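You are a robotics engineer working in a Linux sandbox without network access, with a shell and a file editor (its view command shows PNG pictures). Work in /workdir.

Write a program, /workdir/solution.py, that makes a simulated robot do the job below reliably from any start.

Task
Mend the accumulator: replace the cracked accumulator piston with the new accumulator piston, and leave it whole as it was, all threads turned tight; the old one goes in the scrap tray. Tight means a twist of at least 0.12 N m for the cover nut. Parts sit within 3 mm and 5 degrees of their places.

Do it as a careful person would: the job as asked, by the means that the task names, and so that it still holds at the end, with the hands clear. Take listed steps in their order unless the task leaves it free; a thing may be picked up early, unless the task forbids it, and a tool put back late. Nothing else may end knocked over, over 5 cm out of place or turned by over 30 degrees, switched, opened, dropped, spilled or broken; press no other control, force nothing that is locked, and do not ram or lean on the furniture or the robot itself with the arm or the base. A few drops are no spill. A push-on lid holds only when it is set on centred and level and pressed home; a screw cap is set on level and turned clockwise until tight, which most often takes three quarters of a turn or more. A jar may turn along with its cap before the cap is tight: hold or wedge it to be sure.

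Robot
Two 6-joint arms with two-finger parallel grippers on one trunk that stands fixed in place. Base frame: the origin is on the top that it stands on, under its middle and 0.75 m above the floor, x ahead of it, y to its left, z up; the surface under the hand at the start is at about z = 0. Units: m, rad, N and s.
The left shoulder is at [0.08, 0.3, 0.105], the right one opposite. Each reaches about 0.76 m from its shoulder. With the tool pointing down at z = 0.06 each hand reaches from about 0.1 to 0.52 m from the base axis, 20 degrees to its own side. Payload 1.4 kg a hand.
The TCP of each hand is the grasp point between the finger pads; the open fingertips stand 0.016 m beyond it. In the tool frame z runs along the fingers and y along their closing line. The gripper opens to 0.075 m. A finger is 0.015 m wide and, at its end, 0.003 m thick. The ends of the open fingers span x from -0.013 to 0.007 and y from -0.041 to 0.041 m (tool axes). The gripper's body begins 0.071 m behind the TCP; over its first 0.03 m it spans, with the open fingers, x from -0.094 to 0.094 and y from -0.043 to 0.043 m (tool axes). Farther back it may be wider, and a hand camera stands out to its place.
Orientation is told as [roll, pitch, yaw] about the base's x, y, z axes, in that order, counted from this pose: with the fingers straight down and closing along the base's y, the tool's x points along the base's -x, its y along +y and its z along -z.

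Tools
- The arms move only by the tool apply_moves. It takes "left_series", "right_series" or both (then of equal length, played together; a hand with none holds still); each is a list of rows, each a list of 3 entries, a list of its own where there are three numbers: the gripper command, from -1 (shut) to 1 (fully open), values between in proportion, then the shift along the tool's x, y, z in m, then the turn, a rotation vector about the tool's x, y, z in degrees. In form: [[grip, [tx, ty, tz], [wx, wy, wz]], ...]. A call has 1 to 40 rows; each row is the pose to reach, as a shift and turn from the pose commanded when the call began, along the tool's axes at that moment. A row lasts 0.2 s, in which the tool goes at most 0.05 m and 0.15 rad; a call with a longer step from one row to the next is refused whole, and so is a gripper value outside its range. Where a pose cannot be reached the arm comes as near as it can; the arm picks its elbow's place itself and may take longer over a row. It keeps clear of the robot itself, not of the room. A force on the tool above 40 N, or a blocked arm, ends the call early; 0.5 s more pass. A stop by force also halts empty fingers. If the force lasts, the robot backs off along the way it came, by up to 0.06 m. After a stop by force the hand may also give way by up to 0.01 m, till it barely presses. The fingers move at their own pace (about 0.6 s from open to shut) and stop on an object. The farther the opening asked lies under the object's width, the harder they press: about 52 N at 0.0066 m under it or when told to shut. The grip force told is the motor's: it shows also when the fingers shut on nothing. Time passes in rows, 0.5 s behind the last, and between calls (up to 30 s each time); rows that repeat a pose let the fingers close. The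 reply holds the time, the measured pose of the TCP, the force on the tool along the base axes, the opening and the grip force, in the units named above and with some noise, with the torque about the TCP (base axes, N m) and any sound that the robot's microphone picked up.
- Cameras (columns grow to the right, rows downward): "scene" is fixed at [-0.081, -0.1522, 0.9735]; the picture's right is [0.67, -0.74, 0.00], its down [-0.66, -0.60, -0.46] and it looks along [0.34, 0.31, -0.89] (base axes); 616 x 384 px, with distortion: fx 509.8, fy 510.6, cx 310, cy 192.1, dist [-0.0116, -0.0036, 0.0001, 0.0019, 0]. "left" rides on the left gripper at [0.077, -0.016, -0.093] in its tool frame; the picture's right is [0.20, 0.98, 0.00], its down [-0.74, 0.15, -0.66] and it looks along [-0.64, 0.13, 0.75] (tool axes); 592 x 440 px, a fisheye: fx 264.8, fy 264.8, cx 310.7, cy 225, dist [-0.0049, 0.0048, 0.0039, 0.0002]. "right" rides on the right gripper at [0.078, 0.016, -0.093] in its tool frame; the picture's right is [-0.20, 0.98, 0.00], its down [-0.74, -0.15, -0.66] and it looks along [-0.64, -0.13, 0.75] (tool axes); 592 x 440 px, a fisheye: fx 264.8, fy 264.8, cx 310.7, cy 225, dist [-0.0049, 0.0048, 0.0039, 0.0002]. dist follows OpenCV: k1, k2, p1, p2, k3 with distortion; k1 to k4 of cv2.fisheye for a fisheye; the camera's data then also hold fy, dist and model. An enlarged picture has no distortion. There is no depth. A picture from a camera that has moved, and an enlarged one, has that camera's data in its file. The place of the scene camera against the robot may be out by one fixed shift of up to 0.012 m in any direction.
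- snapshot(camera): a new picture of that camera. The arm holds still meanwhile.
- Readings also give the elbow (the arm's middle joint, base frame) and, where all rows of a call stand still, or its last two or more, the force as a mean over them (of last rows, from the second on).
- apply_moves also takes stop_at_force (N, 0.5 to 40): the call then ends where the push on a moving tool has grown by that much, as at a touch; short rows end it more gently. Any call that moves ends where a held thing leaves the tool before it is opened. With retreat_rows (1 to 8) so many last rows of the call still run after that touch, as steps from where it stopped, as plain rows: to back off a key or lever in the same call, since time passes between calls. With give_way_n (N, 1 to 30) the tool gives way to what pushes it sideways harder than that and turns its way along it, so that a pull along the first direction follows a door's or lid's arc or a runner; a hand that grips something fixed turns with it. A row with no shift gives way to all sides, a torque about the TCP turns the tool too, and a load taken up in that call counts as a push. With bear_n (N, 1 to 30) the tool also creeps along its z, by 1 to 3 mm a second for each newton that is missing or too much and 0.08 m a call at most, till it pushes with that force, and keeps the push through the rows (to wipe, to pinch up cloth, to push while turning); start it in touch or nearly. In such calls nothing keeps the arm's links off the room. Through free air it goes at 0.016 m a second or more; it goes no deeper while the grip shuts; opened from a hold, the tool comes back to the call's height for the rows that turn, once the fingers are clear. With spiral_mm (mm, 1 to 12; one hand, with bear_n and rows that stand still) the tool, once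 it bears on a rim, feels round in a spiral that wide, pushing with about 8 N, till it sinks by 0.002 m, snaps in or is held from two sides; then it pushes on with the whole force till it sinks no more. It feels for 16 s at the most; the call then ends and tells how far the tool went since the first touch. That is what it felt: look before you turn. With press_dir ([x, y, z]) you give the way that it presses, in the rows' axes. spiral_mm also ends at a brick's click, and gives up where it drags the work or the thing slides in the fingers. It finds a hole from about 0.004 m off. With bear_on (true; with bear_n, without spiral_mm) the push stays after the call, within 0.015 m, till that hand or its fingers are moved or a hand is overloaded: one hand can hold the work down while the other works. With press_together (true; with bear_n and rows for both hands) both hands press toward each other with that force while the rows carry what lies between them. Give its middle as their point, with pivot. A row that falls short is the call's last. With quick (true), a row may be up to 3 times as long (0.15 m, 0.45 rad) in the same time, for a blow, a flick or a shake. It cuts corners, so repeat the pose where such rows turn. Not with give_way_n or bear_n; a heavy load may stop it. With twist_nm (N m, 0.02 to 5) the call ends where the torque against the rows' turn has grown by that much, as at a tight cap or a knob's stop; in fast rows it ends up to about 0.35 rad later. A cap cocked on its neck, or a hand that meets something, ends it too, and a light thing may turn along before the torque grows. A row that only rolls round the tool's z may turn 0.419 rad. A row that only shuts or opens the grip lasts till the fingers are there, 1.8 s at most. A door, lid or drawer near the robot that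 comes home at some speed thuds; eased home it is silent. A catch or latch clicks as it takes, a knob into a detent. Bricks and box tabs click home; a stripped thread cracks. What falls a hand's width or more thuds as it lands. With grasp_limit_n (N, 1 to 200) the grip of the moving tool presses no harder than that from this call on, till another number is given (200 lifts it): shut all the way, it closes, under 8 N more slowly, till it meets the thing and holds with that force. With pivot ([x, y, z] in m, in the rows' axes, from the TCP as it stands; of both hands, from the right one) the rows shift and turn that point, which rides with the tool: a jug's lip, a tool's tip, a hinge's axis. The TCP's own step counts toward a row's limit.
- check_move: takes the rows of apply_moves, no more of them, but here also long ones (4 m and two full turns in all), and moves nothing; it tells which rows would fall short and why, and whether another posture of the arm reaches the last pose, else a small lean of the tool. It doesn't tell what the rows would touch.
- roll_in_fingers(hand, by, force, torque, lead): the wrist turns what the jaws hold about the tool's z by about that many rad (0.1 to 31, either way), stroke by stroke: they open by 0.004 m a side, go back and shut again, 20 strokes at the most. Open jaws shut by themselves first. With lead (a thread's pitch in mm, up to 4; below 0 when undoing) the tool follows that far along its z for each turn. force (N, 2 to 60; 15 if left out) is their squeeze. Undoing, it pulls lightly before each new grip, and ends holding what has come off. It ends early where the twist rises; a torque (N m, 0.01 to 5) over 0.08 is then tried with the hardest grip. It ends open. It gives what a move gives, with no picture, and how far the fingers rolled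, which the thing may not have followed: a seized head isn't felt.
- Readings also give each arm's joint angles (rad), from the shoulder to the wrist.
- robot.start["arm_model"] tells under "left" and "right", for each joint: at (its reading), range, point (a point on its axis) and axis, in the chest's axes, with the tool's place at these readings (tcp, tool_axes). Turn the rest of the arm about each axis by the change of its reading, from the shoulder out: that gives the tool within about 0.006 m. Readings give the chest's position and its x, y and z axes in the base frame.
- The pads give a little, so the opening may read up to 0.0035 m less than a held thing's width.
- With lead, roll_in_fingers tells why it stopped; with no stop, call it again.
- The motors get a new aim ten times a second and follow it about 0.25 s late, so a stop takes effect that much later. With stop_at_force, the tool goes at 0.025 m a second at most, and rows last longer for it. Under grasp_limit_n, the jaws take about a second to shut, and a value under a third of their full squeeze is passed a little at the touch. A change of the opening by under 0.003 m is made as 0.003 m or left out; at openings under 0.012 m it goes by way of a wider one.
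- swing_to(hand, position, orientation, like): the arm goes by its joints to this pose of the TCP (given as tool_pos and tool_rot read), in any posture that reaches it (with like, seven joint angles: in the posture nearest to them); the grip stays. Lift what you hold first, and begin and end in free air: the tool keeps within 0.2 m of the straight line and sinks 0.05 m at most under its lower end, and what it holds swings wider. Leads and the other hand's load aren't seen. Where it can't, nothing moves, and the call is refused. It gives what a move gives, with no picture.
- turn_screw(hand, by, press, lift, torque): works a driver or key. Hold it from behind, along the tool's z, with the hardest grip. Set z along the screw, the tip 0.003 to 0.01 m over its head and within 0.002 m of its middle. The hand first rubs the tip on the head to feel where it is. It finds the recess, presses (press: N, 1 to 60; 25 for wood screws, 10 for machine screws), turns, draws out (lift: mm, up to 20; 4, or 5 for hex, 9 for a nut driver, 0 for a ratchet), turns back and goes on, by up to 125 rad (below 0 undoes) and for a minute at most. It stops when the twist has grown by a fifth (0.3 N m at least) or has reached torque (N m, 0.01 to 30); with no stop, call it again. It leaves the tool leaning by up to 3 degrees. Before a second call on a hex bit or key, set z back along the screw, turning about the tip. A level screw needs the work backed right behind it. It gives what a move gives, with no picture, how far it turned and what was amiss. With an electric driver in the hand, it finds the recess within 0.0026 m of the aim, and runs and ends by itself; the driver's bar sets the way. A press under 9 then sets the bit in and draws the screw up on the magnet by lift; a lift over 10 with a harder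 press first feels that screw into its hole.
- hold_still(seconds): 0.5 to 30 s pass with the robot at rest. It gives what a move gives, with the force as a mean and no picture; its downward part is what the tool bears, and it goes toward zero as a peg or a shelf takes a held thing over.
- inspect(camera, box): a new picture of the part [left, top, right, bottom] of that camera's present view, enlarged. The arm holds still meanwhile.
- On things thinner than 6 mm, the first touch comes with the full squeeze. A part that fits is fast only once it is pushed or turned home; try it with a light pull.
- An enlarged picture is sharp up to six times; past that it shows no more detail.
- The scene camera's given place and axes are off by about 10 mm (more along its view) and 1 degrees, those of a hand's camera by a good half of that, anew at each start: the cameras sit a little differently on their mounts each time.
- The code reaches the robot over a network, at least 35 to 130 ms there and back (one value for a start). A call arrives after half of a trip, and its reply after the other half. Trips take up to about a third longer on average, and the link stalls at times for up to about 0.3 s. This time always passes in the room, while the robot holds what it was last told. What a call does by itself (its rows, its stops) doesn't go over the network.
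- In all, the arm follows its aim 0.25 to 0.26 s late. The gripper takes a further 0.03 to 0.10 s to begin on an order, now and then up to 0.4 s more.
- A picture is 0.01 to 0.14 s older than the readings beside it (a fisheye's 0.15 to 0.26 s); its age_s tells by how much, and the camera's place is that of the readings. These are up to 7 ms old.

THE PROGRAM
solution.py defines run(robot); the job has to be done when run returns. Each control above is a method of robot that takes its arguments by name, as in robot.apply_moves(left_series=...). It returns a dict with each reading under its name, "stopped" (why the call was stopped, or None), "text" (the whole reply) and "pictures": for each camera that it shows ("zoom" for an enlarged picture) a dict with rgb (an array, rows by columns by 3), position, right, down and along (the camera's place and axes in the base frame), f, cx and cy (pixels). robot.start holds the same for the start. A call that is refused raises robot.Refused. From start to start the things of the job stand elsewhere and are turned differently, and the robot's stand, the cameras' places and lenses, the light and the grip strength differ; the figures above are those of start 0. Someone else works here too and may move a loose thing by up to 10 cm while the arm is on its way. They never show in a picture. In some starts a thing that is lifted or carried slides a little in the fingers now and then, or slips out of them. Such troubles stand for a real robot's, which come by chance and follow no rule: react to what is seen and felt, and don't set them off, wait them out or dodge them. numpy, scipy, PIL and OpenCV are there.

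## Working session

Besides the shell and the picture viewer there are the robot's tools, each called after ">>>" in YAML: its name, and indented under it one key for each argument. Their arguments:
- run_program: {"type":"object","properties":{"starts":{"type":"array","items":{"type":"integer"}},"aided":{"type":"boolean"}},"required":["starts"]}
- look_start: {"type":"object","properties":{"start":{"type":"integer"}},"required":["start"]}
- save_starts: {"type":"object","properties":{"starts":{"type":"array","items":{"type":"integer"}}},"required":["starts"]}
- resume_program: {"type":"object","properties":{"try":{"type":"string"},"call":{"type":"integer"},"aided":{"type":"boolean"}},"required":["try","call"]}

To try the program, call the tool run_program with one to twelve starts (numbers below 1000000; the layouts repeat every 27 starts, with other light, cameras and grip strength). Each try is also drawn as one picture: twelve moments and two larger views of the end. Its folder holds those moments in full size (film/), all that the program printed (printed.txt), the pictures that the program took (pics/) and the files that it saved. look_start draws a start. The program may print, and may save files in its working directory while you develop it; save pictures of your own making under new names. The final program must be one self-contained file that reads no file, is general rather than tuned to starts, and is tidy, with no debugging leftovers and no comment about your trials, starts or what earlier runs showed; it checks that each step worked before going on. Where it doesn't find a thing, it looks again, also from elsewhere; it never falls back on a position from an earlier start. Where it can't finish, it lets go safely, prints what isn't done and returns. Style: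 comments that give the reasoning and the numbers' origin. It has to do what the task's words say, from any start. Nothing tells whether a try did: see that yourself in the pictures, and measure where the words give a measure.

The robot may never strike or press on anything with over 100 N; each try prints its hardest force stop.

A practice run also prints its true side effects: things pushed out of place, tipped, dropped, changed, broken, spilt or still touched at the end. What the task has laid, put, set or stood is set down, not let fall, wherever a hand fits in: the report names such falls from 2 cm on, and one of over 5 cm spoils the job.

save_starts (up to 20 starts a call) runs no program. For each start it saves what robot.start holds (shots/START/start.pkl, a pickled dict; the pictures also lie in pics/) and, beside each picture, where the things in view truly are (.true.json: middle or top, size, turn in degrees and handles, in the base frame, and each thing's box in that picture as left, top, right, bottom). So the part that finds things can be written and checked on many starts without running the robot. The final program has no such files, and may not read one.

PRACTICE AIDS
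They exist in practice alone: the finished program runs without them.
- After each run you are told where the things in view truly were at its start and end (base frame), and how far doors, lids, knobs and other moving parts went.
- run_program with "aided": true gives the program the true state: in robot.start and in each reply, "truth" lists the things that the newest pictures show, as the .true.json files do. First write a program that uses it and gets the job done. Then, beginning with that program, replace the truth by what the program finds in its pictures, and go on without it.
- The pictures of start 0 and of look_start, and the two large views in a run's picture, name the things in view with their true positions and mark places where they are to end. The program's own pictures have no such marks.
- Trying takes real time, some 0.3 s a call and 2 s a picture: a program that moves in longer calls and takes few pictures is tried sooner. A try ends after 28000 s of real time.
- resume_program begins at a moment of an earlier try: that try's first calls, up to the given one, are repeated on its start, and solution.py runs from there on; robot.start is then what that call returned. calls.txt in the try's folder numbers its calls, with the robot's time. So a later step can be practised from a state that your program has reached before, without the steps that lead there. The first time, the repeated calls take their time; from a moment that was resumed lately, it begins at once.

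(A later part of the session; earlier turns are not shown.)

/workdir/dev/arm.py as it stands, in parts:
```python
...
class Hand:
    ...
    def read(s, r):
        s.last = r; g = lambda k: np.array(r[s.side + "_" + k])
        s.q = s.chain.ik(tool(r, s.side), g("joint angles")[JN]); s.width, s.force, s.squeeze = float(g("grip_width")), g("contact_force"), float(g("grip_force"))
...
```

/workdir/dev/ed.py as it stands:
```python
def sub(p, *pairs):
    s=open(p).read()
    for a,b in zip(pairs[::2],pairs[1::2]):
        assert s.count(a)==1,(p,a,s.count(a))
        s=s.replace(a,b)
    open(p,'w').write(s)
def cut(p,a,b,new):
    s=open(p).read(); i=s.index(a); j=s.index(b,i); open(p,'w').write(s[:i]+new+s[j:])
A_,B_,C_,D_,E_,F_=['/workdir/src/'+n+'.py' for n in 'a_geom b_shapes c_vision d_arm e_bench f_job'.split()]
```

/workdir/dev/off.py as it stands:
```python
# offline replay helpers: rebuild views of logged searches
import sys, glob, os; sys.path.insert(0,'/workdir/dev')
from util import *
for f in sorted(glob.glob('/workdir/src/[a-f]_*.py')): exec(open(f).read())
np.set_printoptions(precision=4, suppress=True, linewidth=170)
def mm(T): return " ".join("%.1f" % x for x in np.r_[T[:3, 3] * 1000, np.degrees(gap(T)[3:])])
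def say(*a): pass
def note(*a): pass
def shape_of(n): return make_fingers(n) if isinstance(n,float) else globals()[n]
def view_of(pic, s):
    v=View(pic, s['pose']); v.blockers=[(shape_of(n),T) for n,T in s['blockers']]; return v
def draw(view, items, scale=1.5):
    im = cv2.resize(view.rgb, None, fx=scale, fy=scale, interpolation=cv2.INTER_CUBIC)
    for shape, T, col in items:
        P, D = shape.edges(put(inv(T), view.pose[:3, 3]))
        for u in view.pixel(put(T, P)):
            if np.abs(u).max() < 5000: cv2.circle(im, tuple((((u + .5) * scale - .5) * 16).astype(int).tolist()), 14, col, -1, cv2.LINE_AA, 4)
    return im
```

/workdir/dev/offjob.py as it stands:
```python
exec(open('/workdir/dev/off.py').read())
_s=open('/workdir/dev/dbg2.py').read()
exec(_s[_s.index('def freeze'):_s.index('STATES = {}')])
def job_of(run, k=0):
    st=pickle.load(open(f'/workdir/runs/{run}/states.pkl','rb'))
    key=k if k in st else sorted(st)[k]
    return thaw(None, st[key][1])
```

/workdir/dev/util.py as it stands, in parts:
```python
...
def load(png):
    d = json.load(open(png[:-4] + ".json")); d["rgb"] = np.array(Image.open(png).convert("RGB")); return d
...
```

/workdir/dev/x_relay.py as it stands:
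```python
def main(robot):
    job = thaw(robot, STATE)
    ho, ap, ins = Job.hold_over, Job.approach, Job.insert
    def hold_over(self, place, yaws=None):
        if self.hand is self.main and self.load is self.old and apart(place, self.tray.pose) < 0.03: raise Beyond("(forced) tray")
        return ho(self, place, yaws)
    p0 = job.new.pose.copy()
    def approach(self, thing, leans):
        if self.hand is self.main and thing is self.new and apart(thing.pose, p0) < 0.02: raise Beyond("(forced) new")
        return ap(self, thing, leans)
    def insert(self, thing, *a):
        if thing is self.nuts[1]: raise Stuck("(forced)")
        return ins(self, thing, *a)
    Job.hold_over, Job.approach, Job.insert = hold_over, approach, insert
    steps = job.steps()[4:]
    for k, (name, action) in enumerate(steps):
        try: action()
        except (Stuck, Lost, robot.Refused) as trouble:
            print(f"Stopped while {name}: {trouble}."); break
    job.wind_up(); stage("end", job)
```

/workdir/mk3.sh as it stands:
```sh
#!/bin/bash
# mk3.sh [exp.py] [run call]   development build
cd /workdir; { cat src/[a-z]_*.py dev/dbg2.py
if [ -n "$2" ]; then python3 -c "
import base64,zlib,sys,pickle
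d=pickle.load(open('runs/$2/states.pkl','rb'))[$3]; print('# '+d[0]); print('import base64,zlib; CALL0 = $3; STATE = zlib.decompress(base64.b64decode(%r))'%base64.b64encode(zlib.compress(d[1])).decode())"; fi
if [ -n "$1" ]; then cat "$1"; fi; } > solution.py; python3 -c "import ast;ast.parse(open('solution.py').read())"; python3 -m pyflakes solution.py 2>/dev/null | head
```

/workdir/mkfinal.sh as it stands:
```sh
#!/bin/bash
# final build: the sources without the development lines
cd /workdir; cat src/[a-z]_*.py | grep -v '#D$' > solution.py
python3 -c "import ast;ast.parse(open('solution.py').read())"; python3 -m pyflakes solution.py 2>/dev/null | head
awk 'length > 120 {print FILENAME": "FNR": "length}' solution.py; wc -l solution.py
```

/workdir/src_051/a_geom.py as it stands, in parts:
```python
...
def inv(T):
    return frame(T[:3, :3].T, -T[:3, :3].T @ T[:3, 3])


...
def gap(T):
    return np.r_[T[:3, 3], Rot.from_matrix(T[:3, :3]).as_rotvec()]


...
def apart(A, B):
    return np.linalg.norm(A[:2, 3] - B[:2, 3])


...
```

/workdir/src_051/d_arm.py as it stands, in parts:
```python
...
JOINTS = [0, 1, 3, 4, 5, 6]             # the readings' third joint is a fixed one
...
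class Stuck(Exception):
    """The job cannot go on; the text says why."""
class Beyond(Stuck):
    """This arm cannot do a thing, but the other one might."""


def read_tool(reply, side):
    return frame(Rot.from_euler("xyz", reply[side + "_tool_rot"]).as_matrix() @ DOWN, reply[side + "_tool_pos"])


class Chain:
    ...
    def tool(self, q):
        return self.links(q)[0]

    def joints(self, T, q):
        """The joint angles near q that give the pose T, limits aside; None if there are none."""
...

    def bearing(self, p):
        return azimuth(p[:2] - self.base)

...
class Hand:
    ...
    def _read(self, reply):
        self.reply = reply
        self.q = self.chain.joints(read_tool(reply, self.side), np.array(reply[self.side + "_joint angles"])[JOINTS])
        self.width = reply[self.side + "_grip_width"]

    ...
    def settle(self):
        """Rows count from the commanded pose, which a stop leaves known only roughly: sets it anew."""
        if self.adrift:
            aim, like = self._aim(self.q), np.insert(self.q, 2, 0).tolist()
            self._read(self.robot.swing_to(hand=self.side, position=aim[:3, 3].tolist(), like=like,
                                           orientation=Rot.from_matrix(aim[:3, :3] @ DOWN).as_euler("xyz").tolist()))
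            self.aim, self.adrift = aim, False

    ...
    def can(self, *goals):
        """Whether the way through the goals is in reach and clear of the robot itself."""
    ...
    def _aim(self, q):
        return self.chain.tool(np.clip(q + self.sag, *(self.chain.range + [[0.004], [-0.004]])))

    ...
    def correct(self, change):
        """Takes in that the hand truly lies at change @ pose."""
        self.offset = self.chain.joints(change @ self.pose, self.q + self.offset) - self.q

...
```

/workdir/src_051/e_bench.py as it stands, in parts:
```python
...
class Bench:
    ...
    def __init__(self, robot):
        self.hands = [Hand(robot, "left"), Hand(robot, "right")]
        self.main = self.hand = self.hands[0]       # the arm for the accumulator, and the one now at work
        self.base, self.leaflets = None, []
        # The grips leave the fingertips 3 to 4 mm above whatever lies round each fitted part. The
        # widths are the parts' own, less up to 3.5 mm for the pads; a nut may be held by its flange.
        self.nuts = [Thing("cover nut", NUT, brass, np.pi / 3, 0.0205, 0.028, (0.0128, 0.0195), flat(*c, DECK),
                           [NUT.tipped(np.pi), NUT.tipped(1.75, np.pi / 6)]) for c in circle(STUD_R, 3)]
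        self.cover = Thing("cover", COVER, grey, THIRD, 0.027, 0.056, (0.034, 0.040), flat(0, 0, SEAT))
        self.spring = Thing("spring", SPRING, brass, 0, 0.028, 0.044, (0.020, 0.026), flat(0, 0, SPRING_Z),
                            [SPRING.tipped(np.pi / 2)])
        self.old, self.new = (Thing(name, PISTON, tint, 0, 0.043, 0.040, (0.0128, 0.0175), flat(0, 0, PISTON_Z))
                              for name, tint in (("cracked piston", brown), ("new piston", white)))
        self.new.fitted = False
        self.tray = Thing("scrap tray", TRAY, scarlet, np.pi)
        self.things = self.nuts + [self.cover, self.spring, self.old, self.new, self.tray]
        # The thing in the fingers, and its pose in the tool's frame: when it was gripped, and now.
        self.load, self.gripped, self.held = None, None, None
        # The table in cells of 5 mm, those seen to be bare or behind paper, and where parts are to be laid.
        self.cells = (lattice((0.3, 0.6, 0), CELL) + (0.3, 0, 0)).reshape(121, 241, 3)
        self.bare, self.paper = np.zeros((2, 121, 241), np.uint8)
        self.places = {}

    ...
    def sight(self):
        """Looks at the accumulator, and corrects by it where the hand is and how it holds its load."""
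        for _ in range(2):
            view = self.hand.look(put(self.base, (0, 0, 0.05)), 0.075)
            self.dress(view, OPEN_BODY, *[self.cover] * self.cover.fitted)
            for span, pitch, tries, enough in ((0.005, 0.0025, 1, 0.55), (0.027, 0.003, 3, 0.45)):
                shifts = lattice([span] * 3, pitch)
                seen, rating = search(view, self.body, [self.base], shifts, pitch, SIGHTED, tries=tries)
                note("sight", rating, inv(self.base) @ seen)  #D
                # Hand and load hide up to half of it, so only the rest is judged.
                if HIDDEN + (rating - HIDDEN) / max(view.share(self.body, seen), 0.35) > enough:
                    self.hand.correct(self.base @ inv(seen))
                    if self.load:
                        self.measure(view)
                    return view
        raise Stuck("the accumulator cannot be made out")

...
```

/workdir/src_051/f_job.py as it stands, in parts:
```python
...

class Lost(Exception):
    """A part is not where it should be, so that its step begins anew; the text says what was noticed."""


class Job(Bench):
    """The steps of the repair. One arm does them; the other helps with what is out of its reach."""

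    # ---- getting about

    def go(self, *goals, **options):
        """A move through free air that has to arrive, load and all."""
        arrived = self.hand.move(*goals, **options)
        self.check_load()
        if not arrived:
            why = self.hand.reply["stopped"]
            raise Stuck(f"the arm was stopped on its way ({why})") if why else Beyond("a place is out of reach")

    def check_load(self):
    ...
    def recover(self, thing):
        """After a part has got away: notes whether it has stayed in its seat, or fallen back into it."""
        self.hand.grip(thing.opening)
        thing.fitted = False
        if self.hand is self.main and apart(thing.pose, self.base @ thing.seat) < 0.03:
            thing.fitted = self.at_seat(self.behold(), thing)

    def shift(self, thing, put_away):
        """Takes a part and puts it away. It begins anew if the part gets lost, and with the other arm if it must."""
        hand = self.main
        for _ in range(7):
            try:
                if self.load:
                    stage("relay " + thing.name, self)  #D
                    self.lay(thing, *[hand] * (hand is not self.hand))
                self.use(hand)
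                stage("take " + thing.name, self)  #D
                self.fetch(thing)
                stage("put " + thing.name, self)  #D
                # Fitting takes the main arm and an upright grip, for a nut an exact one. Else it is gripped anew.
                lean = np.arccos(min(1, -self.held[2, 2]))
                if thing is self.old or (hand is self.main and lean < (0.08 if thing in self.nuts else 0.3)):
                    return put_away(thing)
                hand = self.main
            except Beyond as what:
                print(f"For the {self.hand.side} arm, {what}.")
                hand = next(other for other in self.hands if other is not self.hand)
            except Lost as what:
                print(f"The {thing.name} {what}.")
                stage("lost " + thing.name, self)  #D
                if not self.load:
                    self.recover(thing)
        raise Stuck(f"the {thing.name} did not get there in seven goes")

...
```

```bash
cd /workdir && python3 dev/audit.py runs/051_* 2>&1 | tail -40
```

```text
051_start107 sight min 0.60 n<.55 0 seat [(0.59, 'covernut'), (0.63, 'covernut')] spot [(0.09, 'cover15', '565'), (0.78, 'cover15', '419')] wide 1
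    entered [4.6, 4.6, 4.4, 6.1, 4.7, 5.1, 5.9, 5.0] above -1.8..4.0 leeway 53 margin 35 twist ['0.4', '0.37', '0.34'] pull no<=0.7 yes>=7.9 F 15@249 [] []
051_start108 sight min 0.57 n<.55 0 seat [(0.57, 'covernut'), (0.58, 'covernut')] spot [(0.78, 'cover15', '448'), (0.79, 'cover5', '565')] wide 0
    entered [5.1, 6.0, 5.0, 4.8, 5.5, 5.2] above -1.8..1.1 leeway 38 margin 27 twist ['0.36', '0.39', '0.4'] pull no<=0.7 yes>=7.5 F 14@269 [] []
051_start109 sight min 0.57 n<.55 0 seat [(0.49, 'covernut'), (0.55, 'covernut')] spot [(0.76, 'cover15', '426'), (0.77, 'cover5', '548')] wide 0
    entered [6.4, 4.4, 4.9, 6.0, 5.6, 1.8, 5.0] above -1.8..0.7 leeway 44 margin 32 twist ['0.34', '0.34', '0.36'] pull no<=0.7 yes>=8.5 F 14@254 [] []
051_start110 sight min 0.63 n<.55 0 seat [(0.55, 'covernut'), (0.55, 'spring0.5')] spot [(0.75, 'newpis', '502'), (0.76, 'cover5', '562')] wide 0
    entered [4.8, 5.6, 5.3, 5.2, 1.0, 2.2, 5.5, 5.5] above -2.6..0.1 leeway 72 margin 36 twist ['0.35', '0.36', '0.35'] pull no<=0.5 yes>=5.8 F 16@138 [] []
051_start111 sight min 0.63 n<.55 0 seat [(0.62, 'covernut'), (0.64, 'covernut')] spot [(0.0, 'covernut', '695'), (0.75, 'cover5', '541')] wide 1
    entered [5.9, 3.8, 5.3, 5.1, 5.1, 1.5, 5.4] above -1.7..1.4 leeway 45 margin 34 twist ['0.33', '0.38', '0.35'] pull no<=0.8 yes>=5.2 F 13@262 [] []
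051_start112 sight min 0.65 n<.55 0 seat [(0.6, 'spring0.6'), (0.61, 'covernut')] spot [(0.77, 'cover15', '425'), (0.77, 'cover5', '551')] wide 0
    entered [5.7, 5.1, 5.2, 5.6, 6.1, 5.5] above -2.7..0.6 leeway 66 margin 36 twist ['0.37', '0.36', '0.4'] pull no<=0.7 yes>=8.7 F 13@260 [] []
051_start113 sight min 0.58 n<.55 0 seat [(0.46, 'covernut'), (0.52, 'covernut')] spot [(0.74, 'cover5', '750'), (0.77, 'cover15', '624')] wide 0
    entered [3.5, 6.0, 5.0, 5.8, 2.6, 1.5, 5.1] above -2.5..0.0 leeway 28 margin 13 twist ['0.37', '0.35', '0.35'] pull no<=0.7 yes>=7.1 F 15@146 [] []
051_start114 sight min 0.66 n<.55 0 seat [(0.52, 'spring0.5'), (0.61, 'covernut')] spot [(0.0, 'newpis', '477'), (0.76, 'cover5', '540')] wide 1
    entered [5.0, 6.4, 5.3, 0.6, 4.7, 0.2, 5.1, 1.3, 0.6, 6.1] above -1.2..0.7 leeway 49 margin 36 twist ['0.37', '0.36', '0.36'] pull no<=0.6 yes>=7.4 F 15@242 [] []
Traceback (most recent call last):
  File "/workdir/dev/audit.py", line 5, in <module>
    sights=[rs(l,2) for l in L if l[1]=='sight']; sm=[0.25+(r-0.25)/max(s,0.35) for r,s in sights]
                                  ~^^^
IndexError: list index out of range
```

```bash
cd /workdir && python3 - <<'E'
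exec(open('/workdir/dev/offjob.py').read())
job=job_of('051_start115',-2); h=job.hand; ch=h.chain
L=pickle.load(open('runs/051_start115/log.pkl','rb'))
print(h.side, h.offset, h.sag, ch.range)
for i in range(461,478):
    r=L[i][2]
    if h.side+'_tool_pos' not in r: continue
    q0=np.array(r[h.side+'_joint angles'])[JOINTS]; T=read_tool(r,h.side)
    q=ch.joints(T,q0)
    print(i,L[i][0],r[h.side+'_tool_pos'],'q0',q0,'dq',None if q is None else q-q0,'miss',(gap(inv(ch.tool(q0))@T)*1000).round(1), r.get('stopped'))
E
```

```text
left [-0.0075 -0.0116  0.0163  0.0218  0.0306 -0.0257] [ 0.001  -0.0083  0.0001  0.0013 -0.004  -0.0051] [[-2.5831 -1.5359  0.0349 -1.5359  0.0349 -2.0595]
 [ 3.0194  2.0595  3.0543  1.5359  3.1067  2.0595]]
461 apply_moves [0.2768, 0.0785, 0.1004] q0 [0.78  0.075 1.833 0.974 1.552 0.03 ] dq [ 0.0014 -0.0011  0.0006 -0.0005 -0.001   0.0004] miss [ 0.  -0.6 -0.2  1.4 -0.9  1. ] None
463 apply_moves [0.3284, -0.059, 0.1364] q0 [0.913 0.791 0.654 1.496 1.532 0.024] dq [-0.0009  0.0029 -0.0039  0.0018 -0.0003 -0.0003] miss [-0.2  0.4  0.3  0.1  0.7 -0.6] None
466 apply_moves [0.3626, -0.1018, 0.1062] q0 [0.915 1.023 0.354 1.464 1.546 0.026] dq [-0.0001  0.0113 -0.0238  0.0144 -0.0002 -0.0003] miss [ 0.2  0.  -0.3  0.1  2.   0.1] None
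469 apply_moves [0.3661, -0.104, 0.078] q0 [0.909 1.031 0.456 1.388 1.536 0.021] dq [ 0.0005  0.006  -0.0132  0.0061  0.0008  0.0007] miss [-0.6 -0.1 -0.2 -0.7 -1.1 -0.2] None
471 apply_moves [0.3648, -0.1057, 0.0587] q0 [0.913 0.984 0.623 1.269 1.538 0.024] dq [ 0.0005 -0.0004  0.0015 -0.0013 -0.0004  0.0007] miss [ 0.  -0.4  0.2  0.6 -0.1 -0.2] None
472 apply_moves [0.3682, -0.1049, 0.0623] q0 [0.908 0.988 0.604 1.278 1.538 0.026] dq [-0.0006 -0.0001 -0.0017  0.0005  0.0005  0.0014] miss [-0.3  0.3 -0.4 -0.7 -1.3 -2. ] None
473 apply_moves [0.3658, -0.1049, 0.0589] q0 [0.909 0.995 0.602 1.283 1.536 0.026] dq [ 0.0013  0.0009 -0.002   0.0018 -0.0001  0.0005] miss [ 0.1 -0.7 -0.1  0.4  0.8  0.8] None
474 apply_moves [0.3663, -0.1061, 0.0509] q0 [0.913 0.977 0.668 1.23  1.539 0.024] dq [-0.001   0.0043 -0.0077  0.0043 -0.0006  0.0002] miss [-0.3  0.4  0.2  0.3  0.8 -1.2] None
475 apply_moves [0.3664, -0.1069, 0.0524] q0 [0.915 0.976 0.667 1.227 1.541 0.024] dq [-0.0015  0.0007 -0.0037  0.0029 -0.0005 -0.0003] miss [-0.2  0.7 -0.6  0.1 -0.1 -1.1] None
476 apply_moves [0.3665, -0.107, 0.0527] q0 [0.915 0.976 0.665 1.229 1.543 0.024] dq [-0.0009  0.0003 -0.0021  0.0008 -0.0004  0.0003] miss [-0.3  0.4 -0.3  0.1 -1.1 -1.1] None
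477 apply_moves [0.3669, -0.108, 0.0801] q0 [0.916 1.107 0.295 1.464 1.548 0.024] dq None miss [ 0.  -0.2  0.1  0.6  1.1  0.8] None
```

```bash
cd /workdir && python3 - <<'E'
exec(open('/workdir/dev/ed.py').read())
sub(D_,
'''    """This arm cannot do a thing, but the other one might."""
''','''    """This arm cannot do a thing, but the other one might."""


class Amiss(Stuck):
    """Something is not as it should be, but the step may work if it begins anew."""
''',
'''    def bearing(self, p):
''','''    def refined(self, T, q):
        """As joints(), for a pose that q nearly gives; with the elbow stretched, q itself has to do."""
        found = self.joints(T, q)
        return q if found is None else found

    def bearing(self, p):
''',
'''        self.q = self.chain.joints(read_tool(reply, self.side), np.array(reply[self.side + "_joint angles"])[JOINTS])
''','''        self.q = self.chain.refined(read_tool(reply, self.side), np.array(reply[self.side + "_joint angles"])[JOINTS])
''',
"self.offset = self.chain.joints(change @ self.pose, self.q + self.offset) - self.q",
"self.offset = self.chain.refined(change @ self.pose, self.q + self.offset) - self.q",
'''        """Rows count from the commanded pose, which a stop leaves known only roughly: sets it anew."""
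        if self.adrift:
            aim, like = self._aim(self.q), np.insert(self.q, 2, 0).tolist()
''','''        """Rows count from the commanded pose, which a stop leaves known only roughly: sets it anew, if it can."""
        aim, like = self._aim(self.q), np.insert(self.q, 2, 0).tolist()
        with suppress(self.robot.Refused):
''')
sub(E_, 'raise Stuck("the accumulator cannot be made out")', 'raise Amiss("the accumulator cannot be made out")',
"        self.base, self.leaflets = None, []\n", "        self.base, self.leaflets, self.knocks = None, [], 0\n")
cut(F_, 'class Lost(Exception):', 'class Job(Bench):', '')
sub(F_,
'''        if not arrived:
            why = self.hand.reply["stopped"]
            raise Stuck(f"the arm was stopped on its way ({why})") if why else Beyond("a place is out of reach")
''','''        if not arrived and self.hand.reply["stopped"]:
            self.knocks += 1            # a new look may explain one or two, but the arm must not go on ramming
            raise (Amiss if self.knocks < 3 else Stuck)("the arm met something on its way")
        if not arrived:
            raise Beyond("a place is out of reach")
''',
'print(f"The {thing.name} {what}.")', 'print(f"Beginning anew with the {thing.name}: {what}.")',
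'''        if self.hand is self.main and apart(thing.pose, self.base @ thing.seat) < 0.03:
''','''        if self.hand is self.main and thing.pose is not None and apart(thing.pose, self.base @ thing.seat) < 0.03:
''')
import re
s=open(F_).read()
s=re.sub(r'raise Lost\("', 'raise Amiss("it ', s).replace('except Lost','except Amiss')
open(F_,'w').write(s)
E
grep -n "Lost\|Amiss\|settle" src/*.py; sed -i 's/Lost/Amiss/g' dev/x_drop*.py dev/x_relay.py; sed -n 1,12p dev/audit.py
```

```text
src/d_arm.py:20:class Amiss(Stuck):
src/d_arm.py:101:        self.adrift, self.ready = True, False       # see settle(); ready once camera and offsets are measured
src/d_arm.py:163:    def settle(self):
src/e_bench.py:189:        raise Amiss("the accumulator cannot be made out")
src/f_job.py:23:            raise (Amiss if self.knocks < 3 else Stuck)("the arm met something on its way")
src/f_job.py:30:            raise Amiss("it slipped from the fingers")
src/f_job.py:32:            raise Amiss("it came loose in the fingers")
src/f_job.py:59:            self.hand.settle()
src/f_job.py:227:            raise Amiss("it does not come away")
src/f_job.py:246:        raise Amiss("it was not met in its seat")
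src/f_job.py:378:            raise Amiss("it is not seen in the tray")
src/f_job.py:418:        raise Amiss("it does not go into its place")
src/f_job.py:426:            raise Amiss("it does not sit in its place")
src/f_job.py:461:        raise Amiss("it was not met on its stud")
src/f_job.py:525:        raise Amiss("it does not turn tight")
src/f_job.py:569:            except Amiss as what:
import sys,re,pickle,glob,numpy as np
for run in sys.argv[1:]:
    L=[l.split() for l in open(run+'/trace.txt')]
    def rs(l,k): a,b=l[k].split('/'); return float(a),float(b)
    sights=[rs(l,2) for l in L if l[1]=='sight']; sm=[0.25+(r-0.25)/max(s,0.35) for r,s in sights]
    seats=[(l[2]+l[3][:3], [x for x in l if '/' in x][0]) for l in L if l[1]=='seat']; sr=sorted((float(r.split('/')[0]),n) for n,r in seats)
    spots=sorted((float([x for x in l if '/' in x][0].split('/')[0]), l[2]+l[3][:3], l[0]) for l in L if l[1]=='spot' and l[[k for k,x in enumerate(l) if '/' in x][0]-1] in('15','5'))
    ent=[float(l[3]) for l in L if l[1]=='entered']; above=[float(l[4]) for l in L if l[1]=='above']
    lee=min(float(l[5]) for l in L if l[1]=='leeway'); marg=min(float(l[3]) for l in L if l[1]=='place')
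    tw=[l[2] for k,l in enumerate(L) if l[1]=='twist' and L[k+1][1]!='twist']
    pulls=[float(l[2]) for l in L if l[1]=='pull']
    odd=[' '.join(l[:7]) for l in L if l[1]=='!!' and 'torque' not in l]
```

```bash
cd /workdir && sed -i "s/L=\[l.split() for l in open(run+'\/trace.txt')\]/L=[l.split() for l in open(run+'\/trace.txt') if len(l.split())>1 and l.split()[0].isdigit()]/" dev/audit.py && ./mkfinal.sh && ./mk3.sh && python3 dev/audit.py runs/051_start11[678]; grep -n "above its" runs/051_start107/trace.txt
```

```text
1739 solution.py
051_start116 sight min 0.63 n<.55 0 seat [(0.63, 'covernut'), (0.64, 'covernut')] spot [(0.71, 'cover5', '671'), (0.78, 'cover15', '669')] wide 0
    entered [4.8, 2.4, 5.7, 5.6, 0.1, 5.2, 1.2, 1.2, 5.7, 0.9, 0.6, 4.5] above -1.9..0.1 leeway 14 margin 4 twist ['0.37', '0.38', '0.39'] pull no<=0.6 yes>=7.8 F 14@256 ['484 !! left hand out of reach,'] ['relay cracked']
051_start117 sight min 0.59 n<.55 0 seat [(0.63, 'spring0.6'), (0.64, 'covernut')] spot [(0.77, 'scraptra', '485'), (0.81, 'cover5', '573')] wide 0
    entered [7.7, 6.1, 5.1, 5.2, 1.6, 0.3, 5.4, 0.7, 5.8] above -2.4..0.1 leeway 183 margin 35 twist ['0.41', '0.34', '0.38'] pull no<=0.7 yes>=5.6 F 14@148 [] []
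051_start118 sight min 0.65 n<.55 0 seat [(0.58, 'covernut'), (0.61, 'covernut')] spot [(0.73, 'scraptra', '542'), (0.76, 'cover5', '648')] wide 0
    entered [2.5, 3.8, 4.1, -4.9, 6.2, 4.3, 5.5, 4.4] above -1.7..-0.0 leeway 87 margin 35 twist ['0.36', '0.43', '0.37'] pull no<=0.7 yes>=5.1 F 15@331 [] []
364:494    above its seat -0.5 [0.6, -0.8, 5.9]
393:527    above its seat 3.0 [1.0, -0.8, 7.2]
406:538    above its seat 4.0 [1.1, -0.3, 7.7]
423:554    above its seat 1.4 [0.5, -1.5, 7.6]
458:590    above its seat 0.2 [0.1, -1.0, 5.7]
483:617    above its seat -1.8 [-0.4, 1.5, 4.0]
583:745    above its seat -0.9 [1.4, 0.1, 5.6]
681:870    above its seat -0.9 [1.8, 0.0, 5.8]
```

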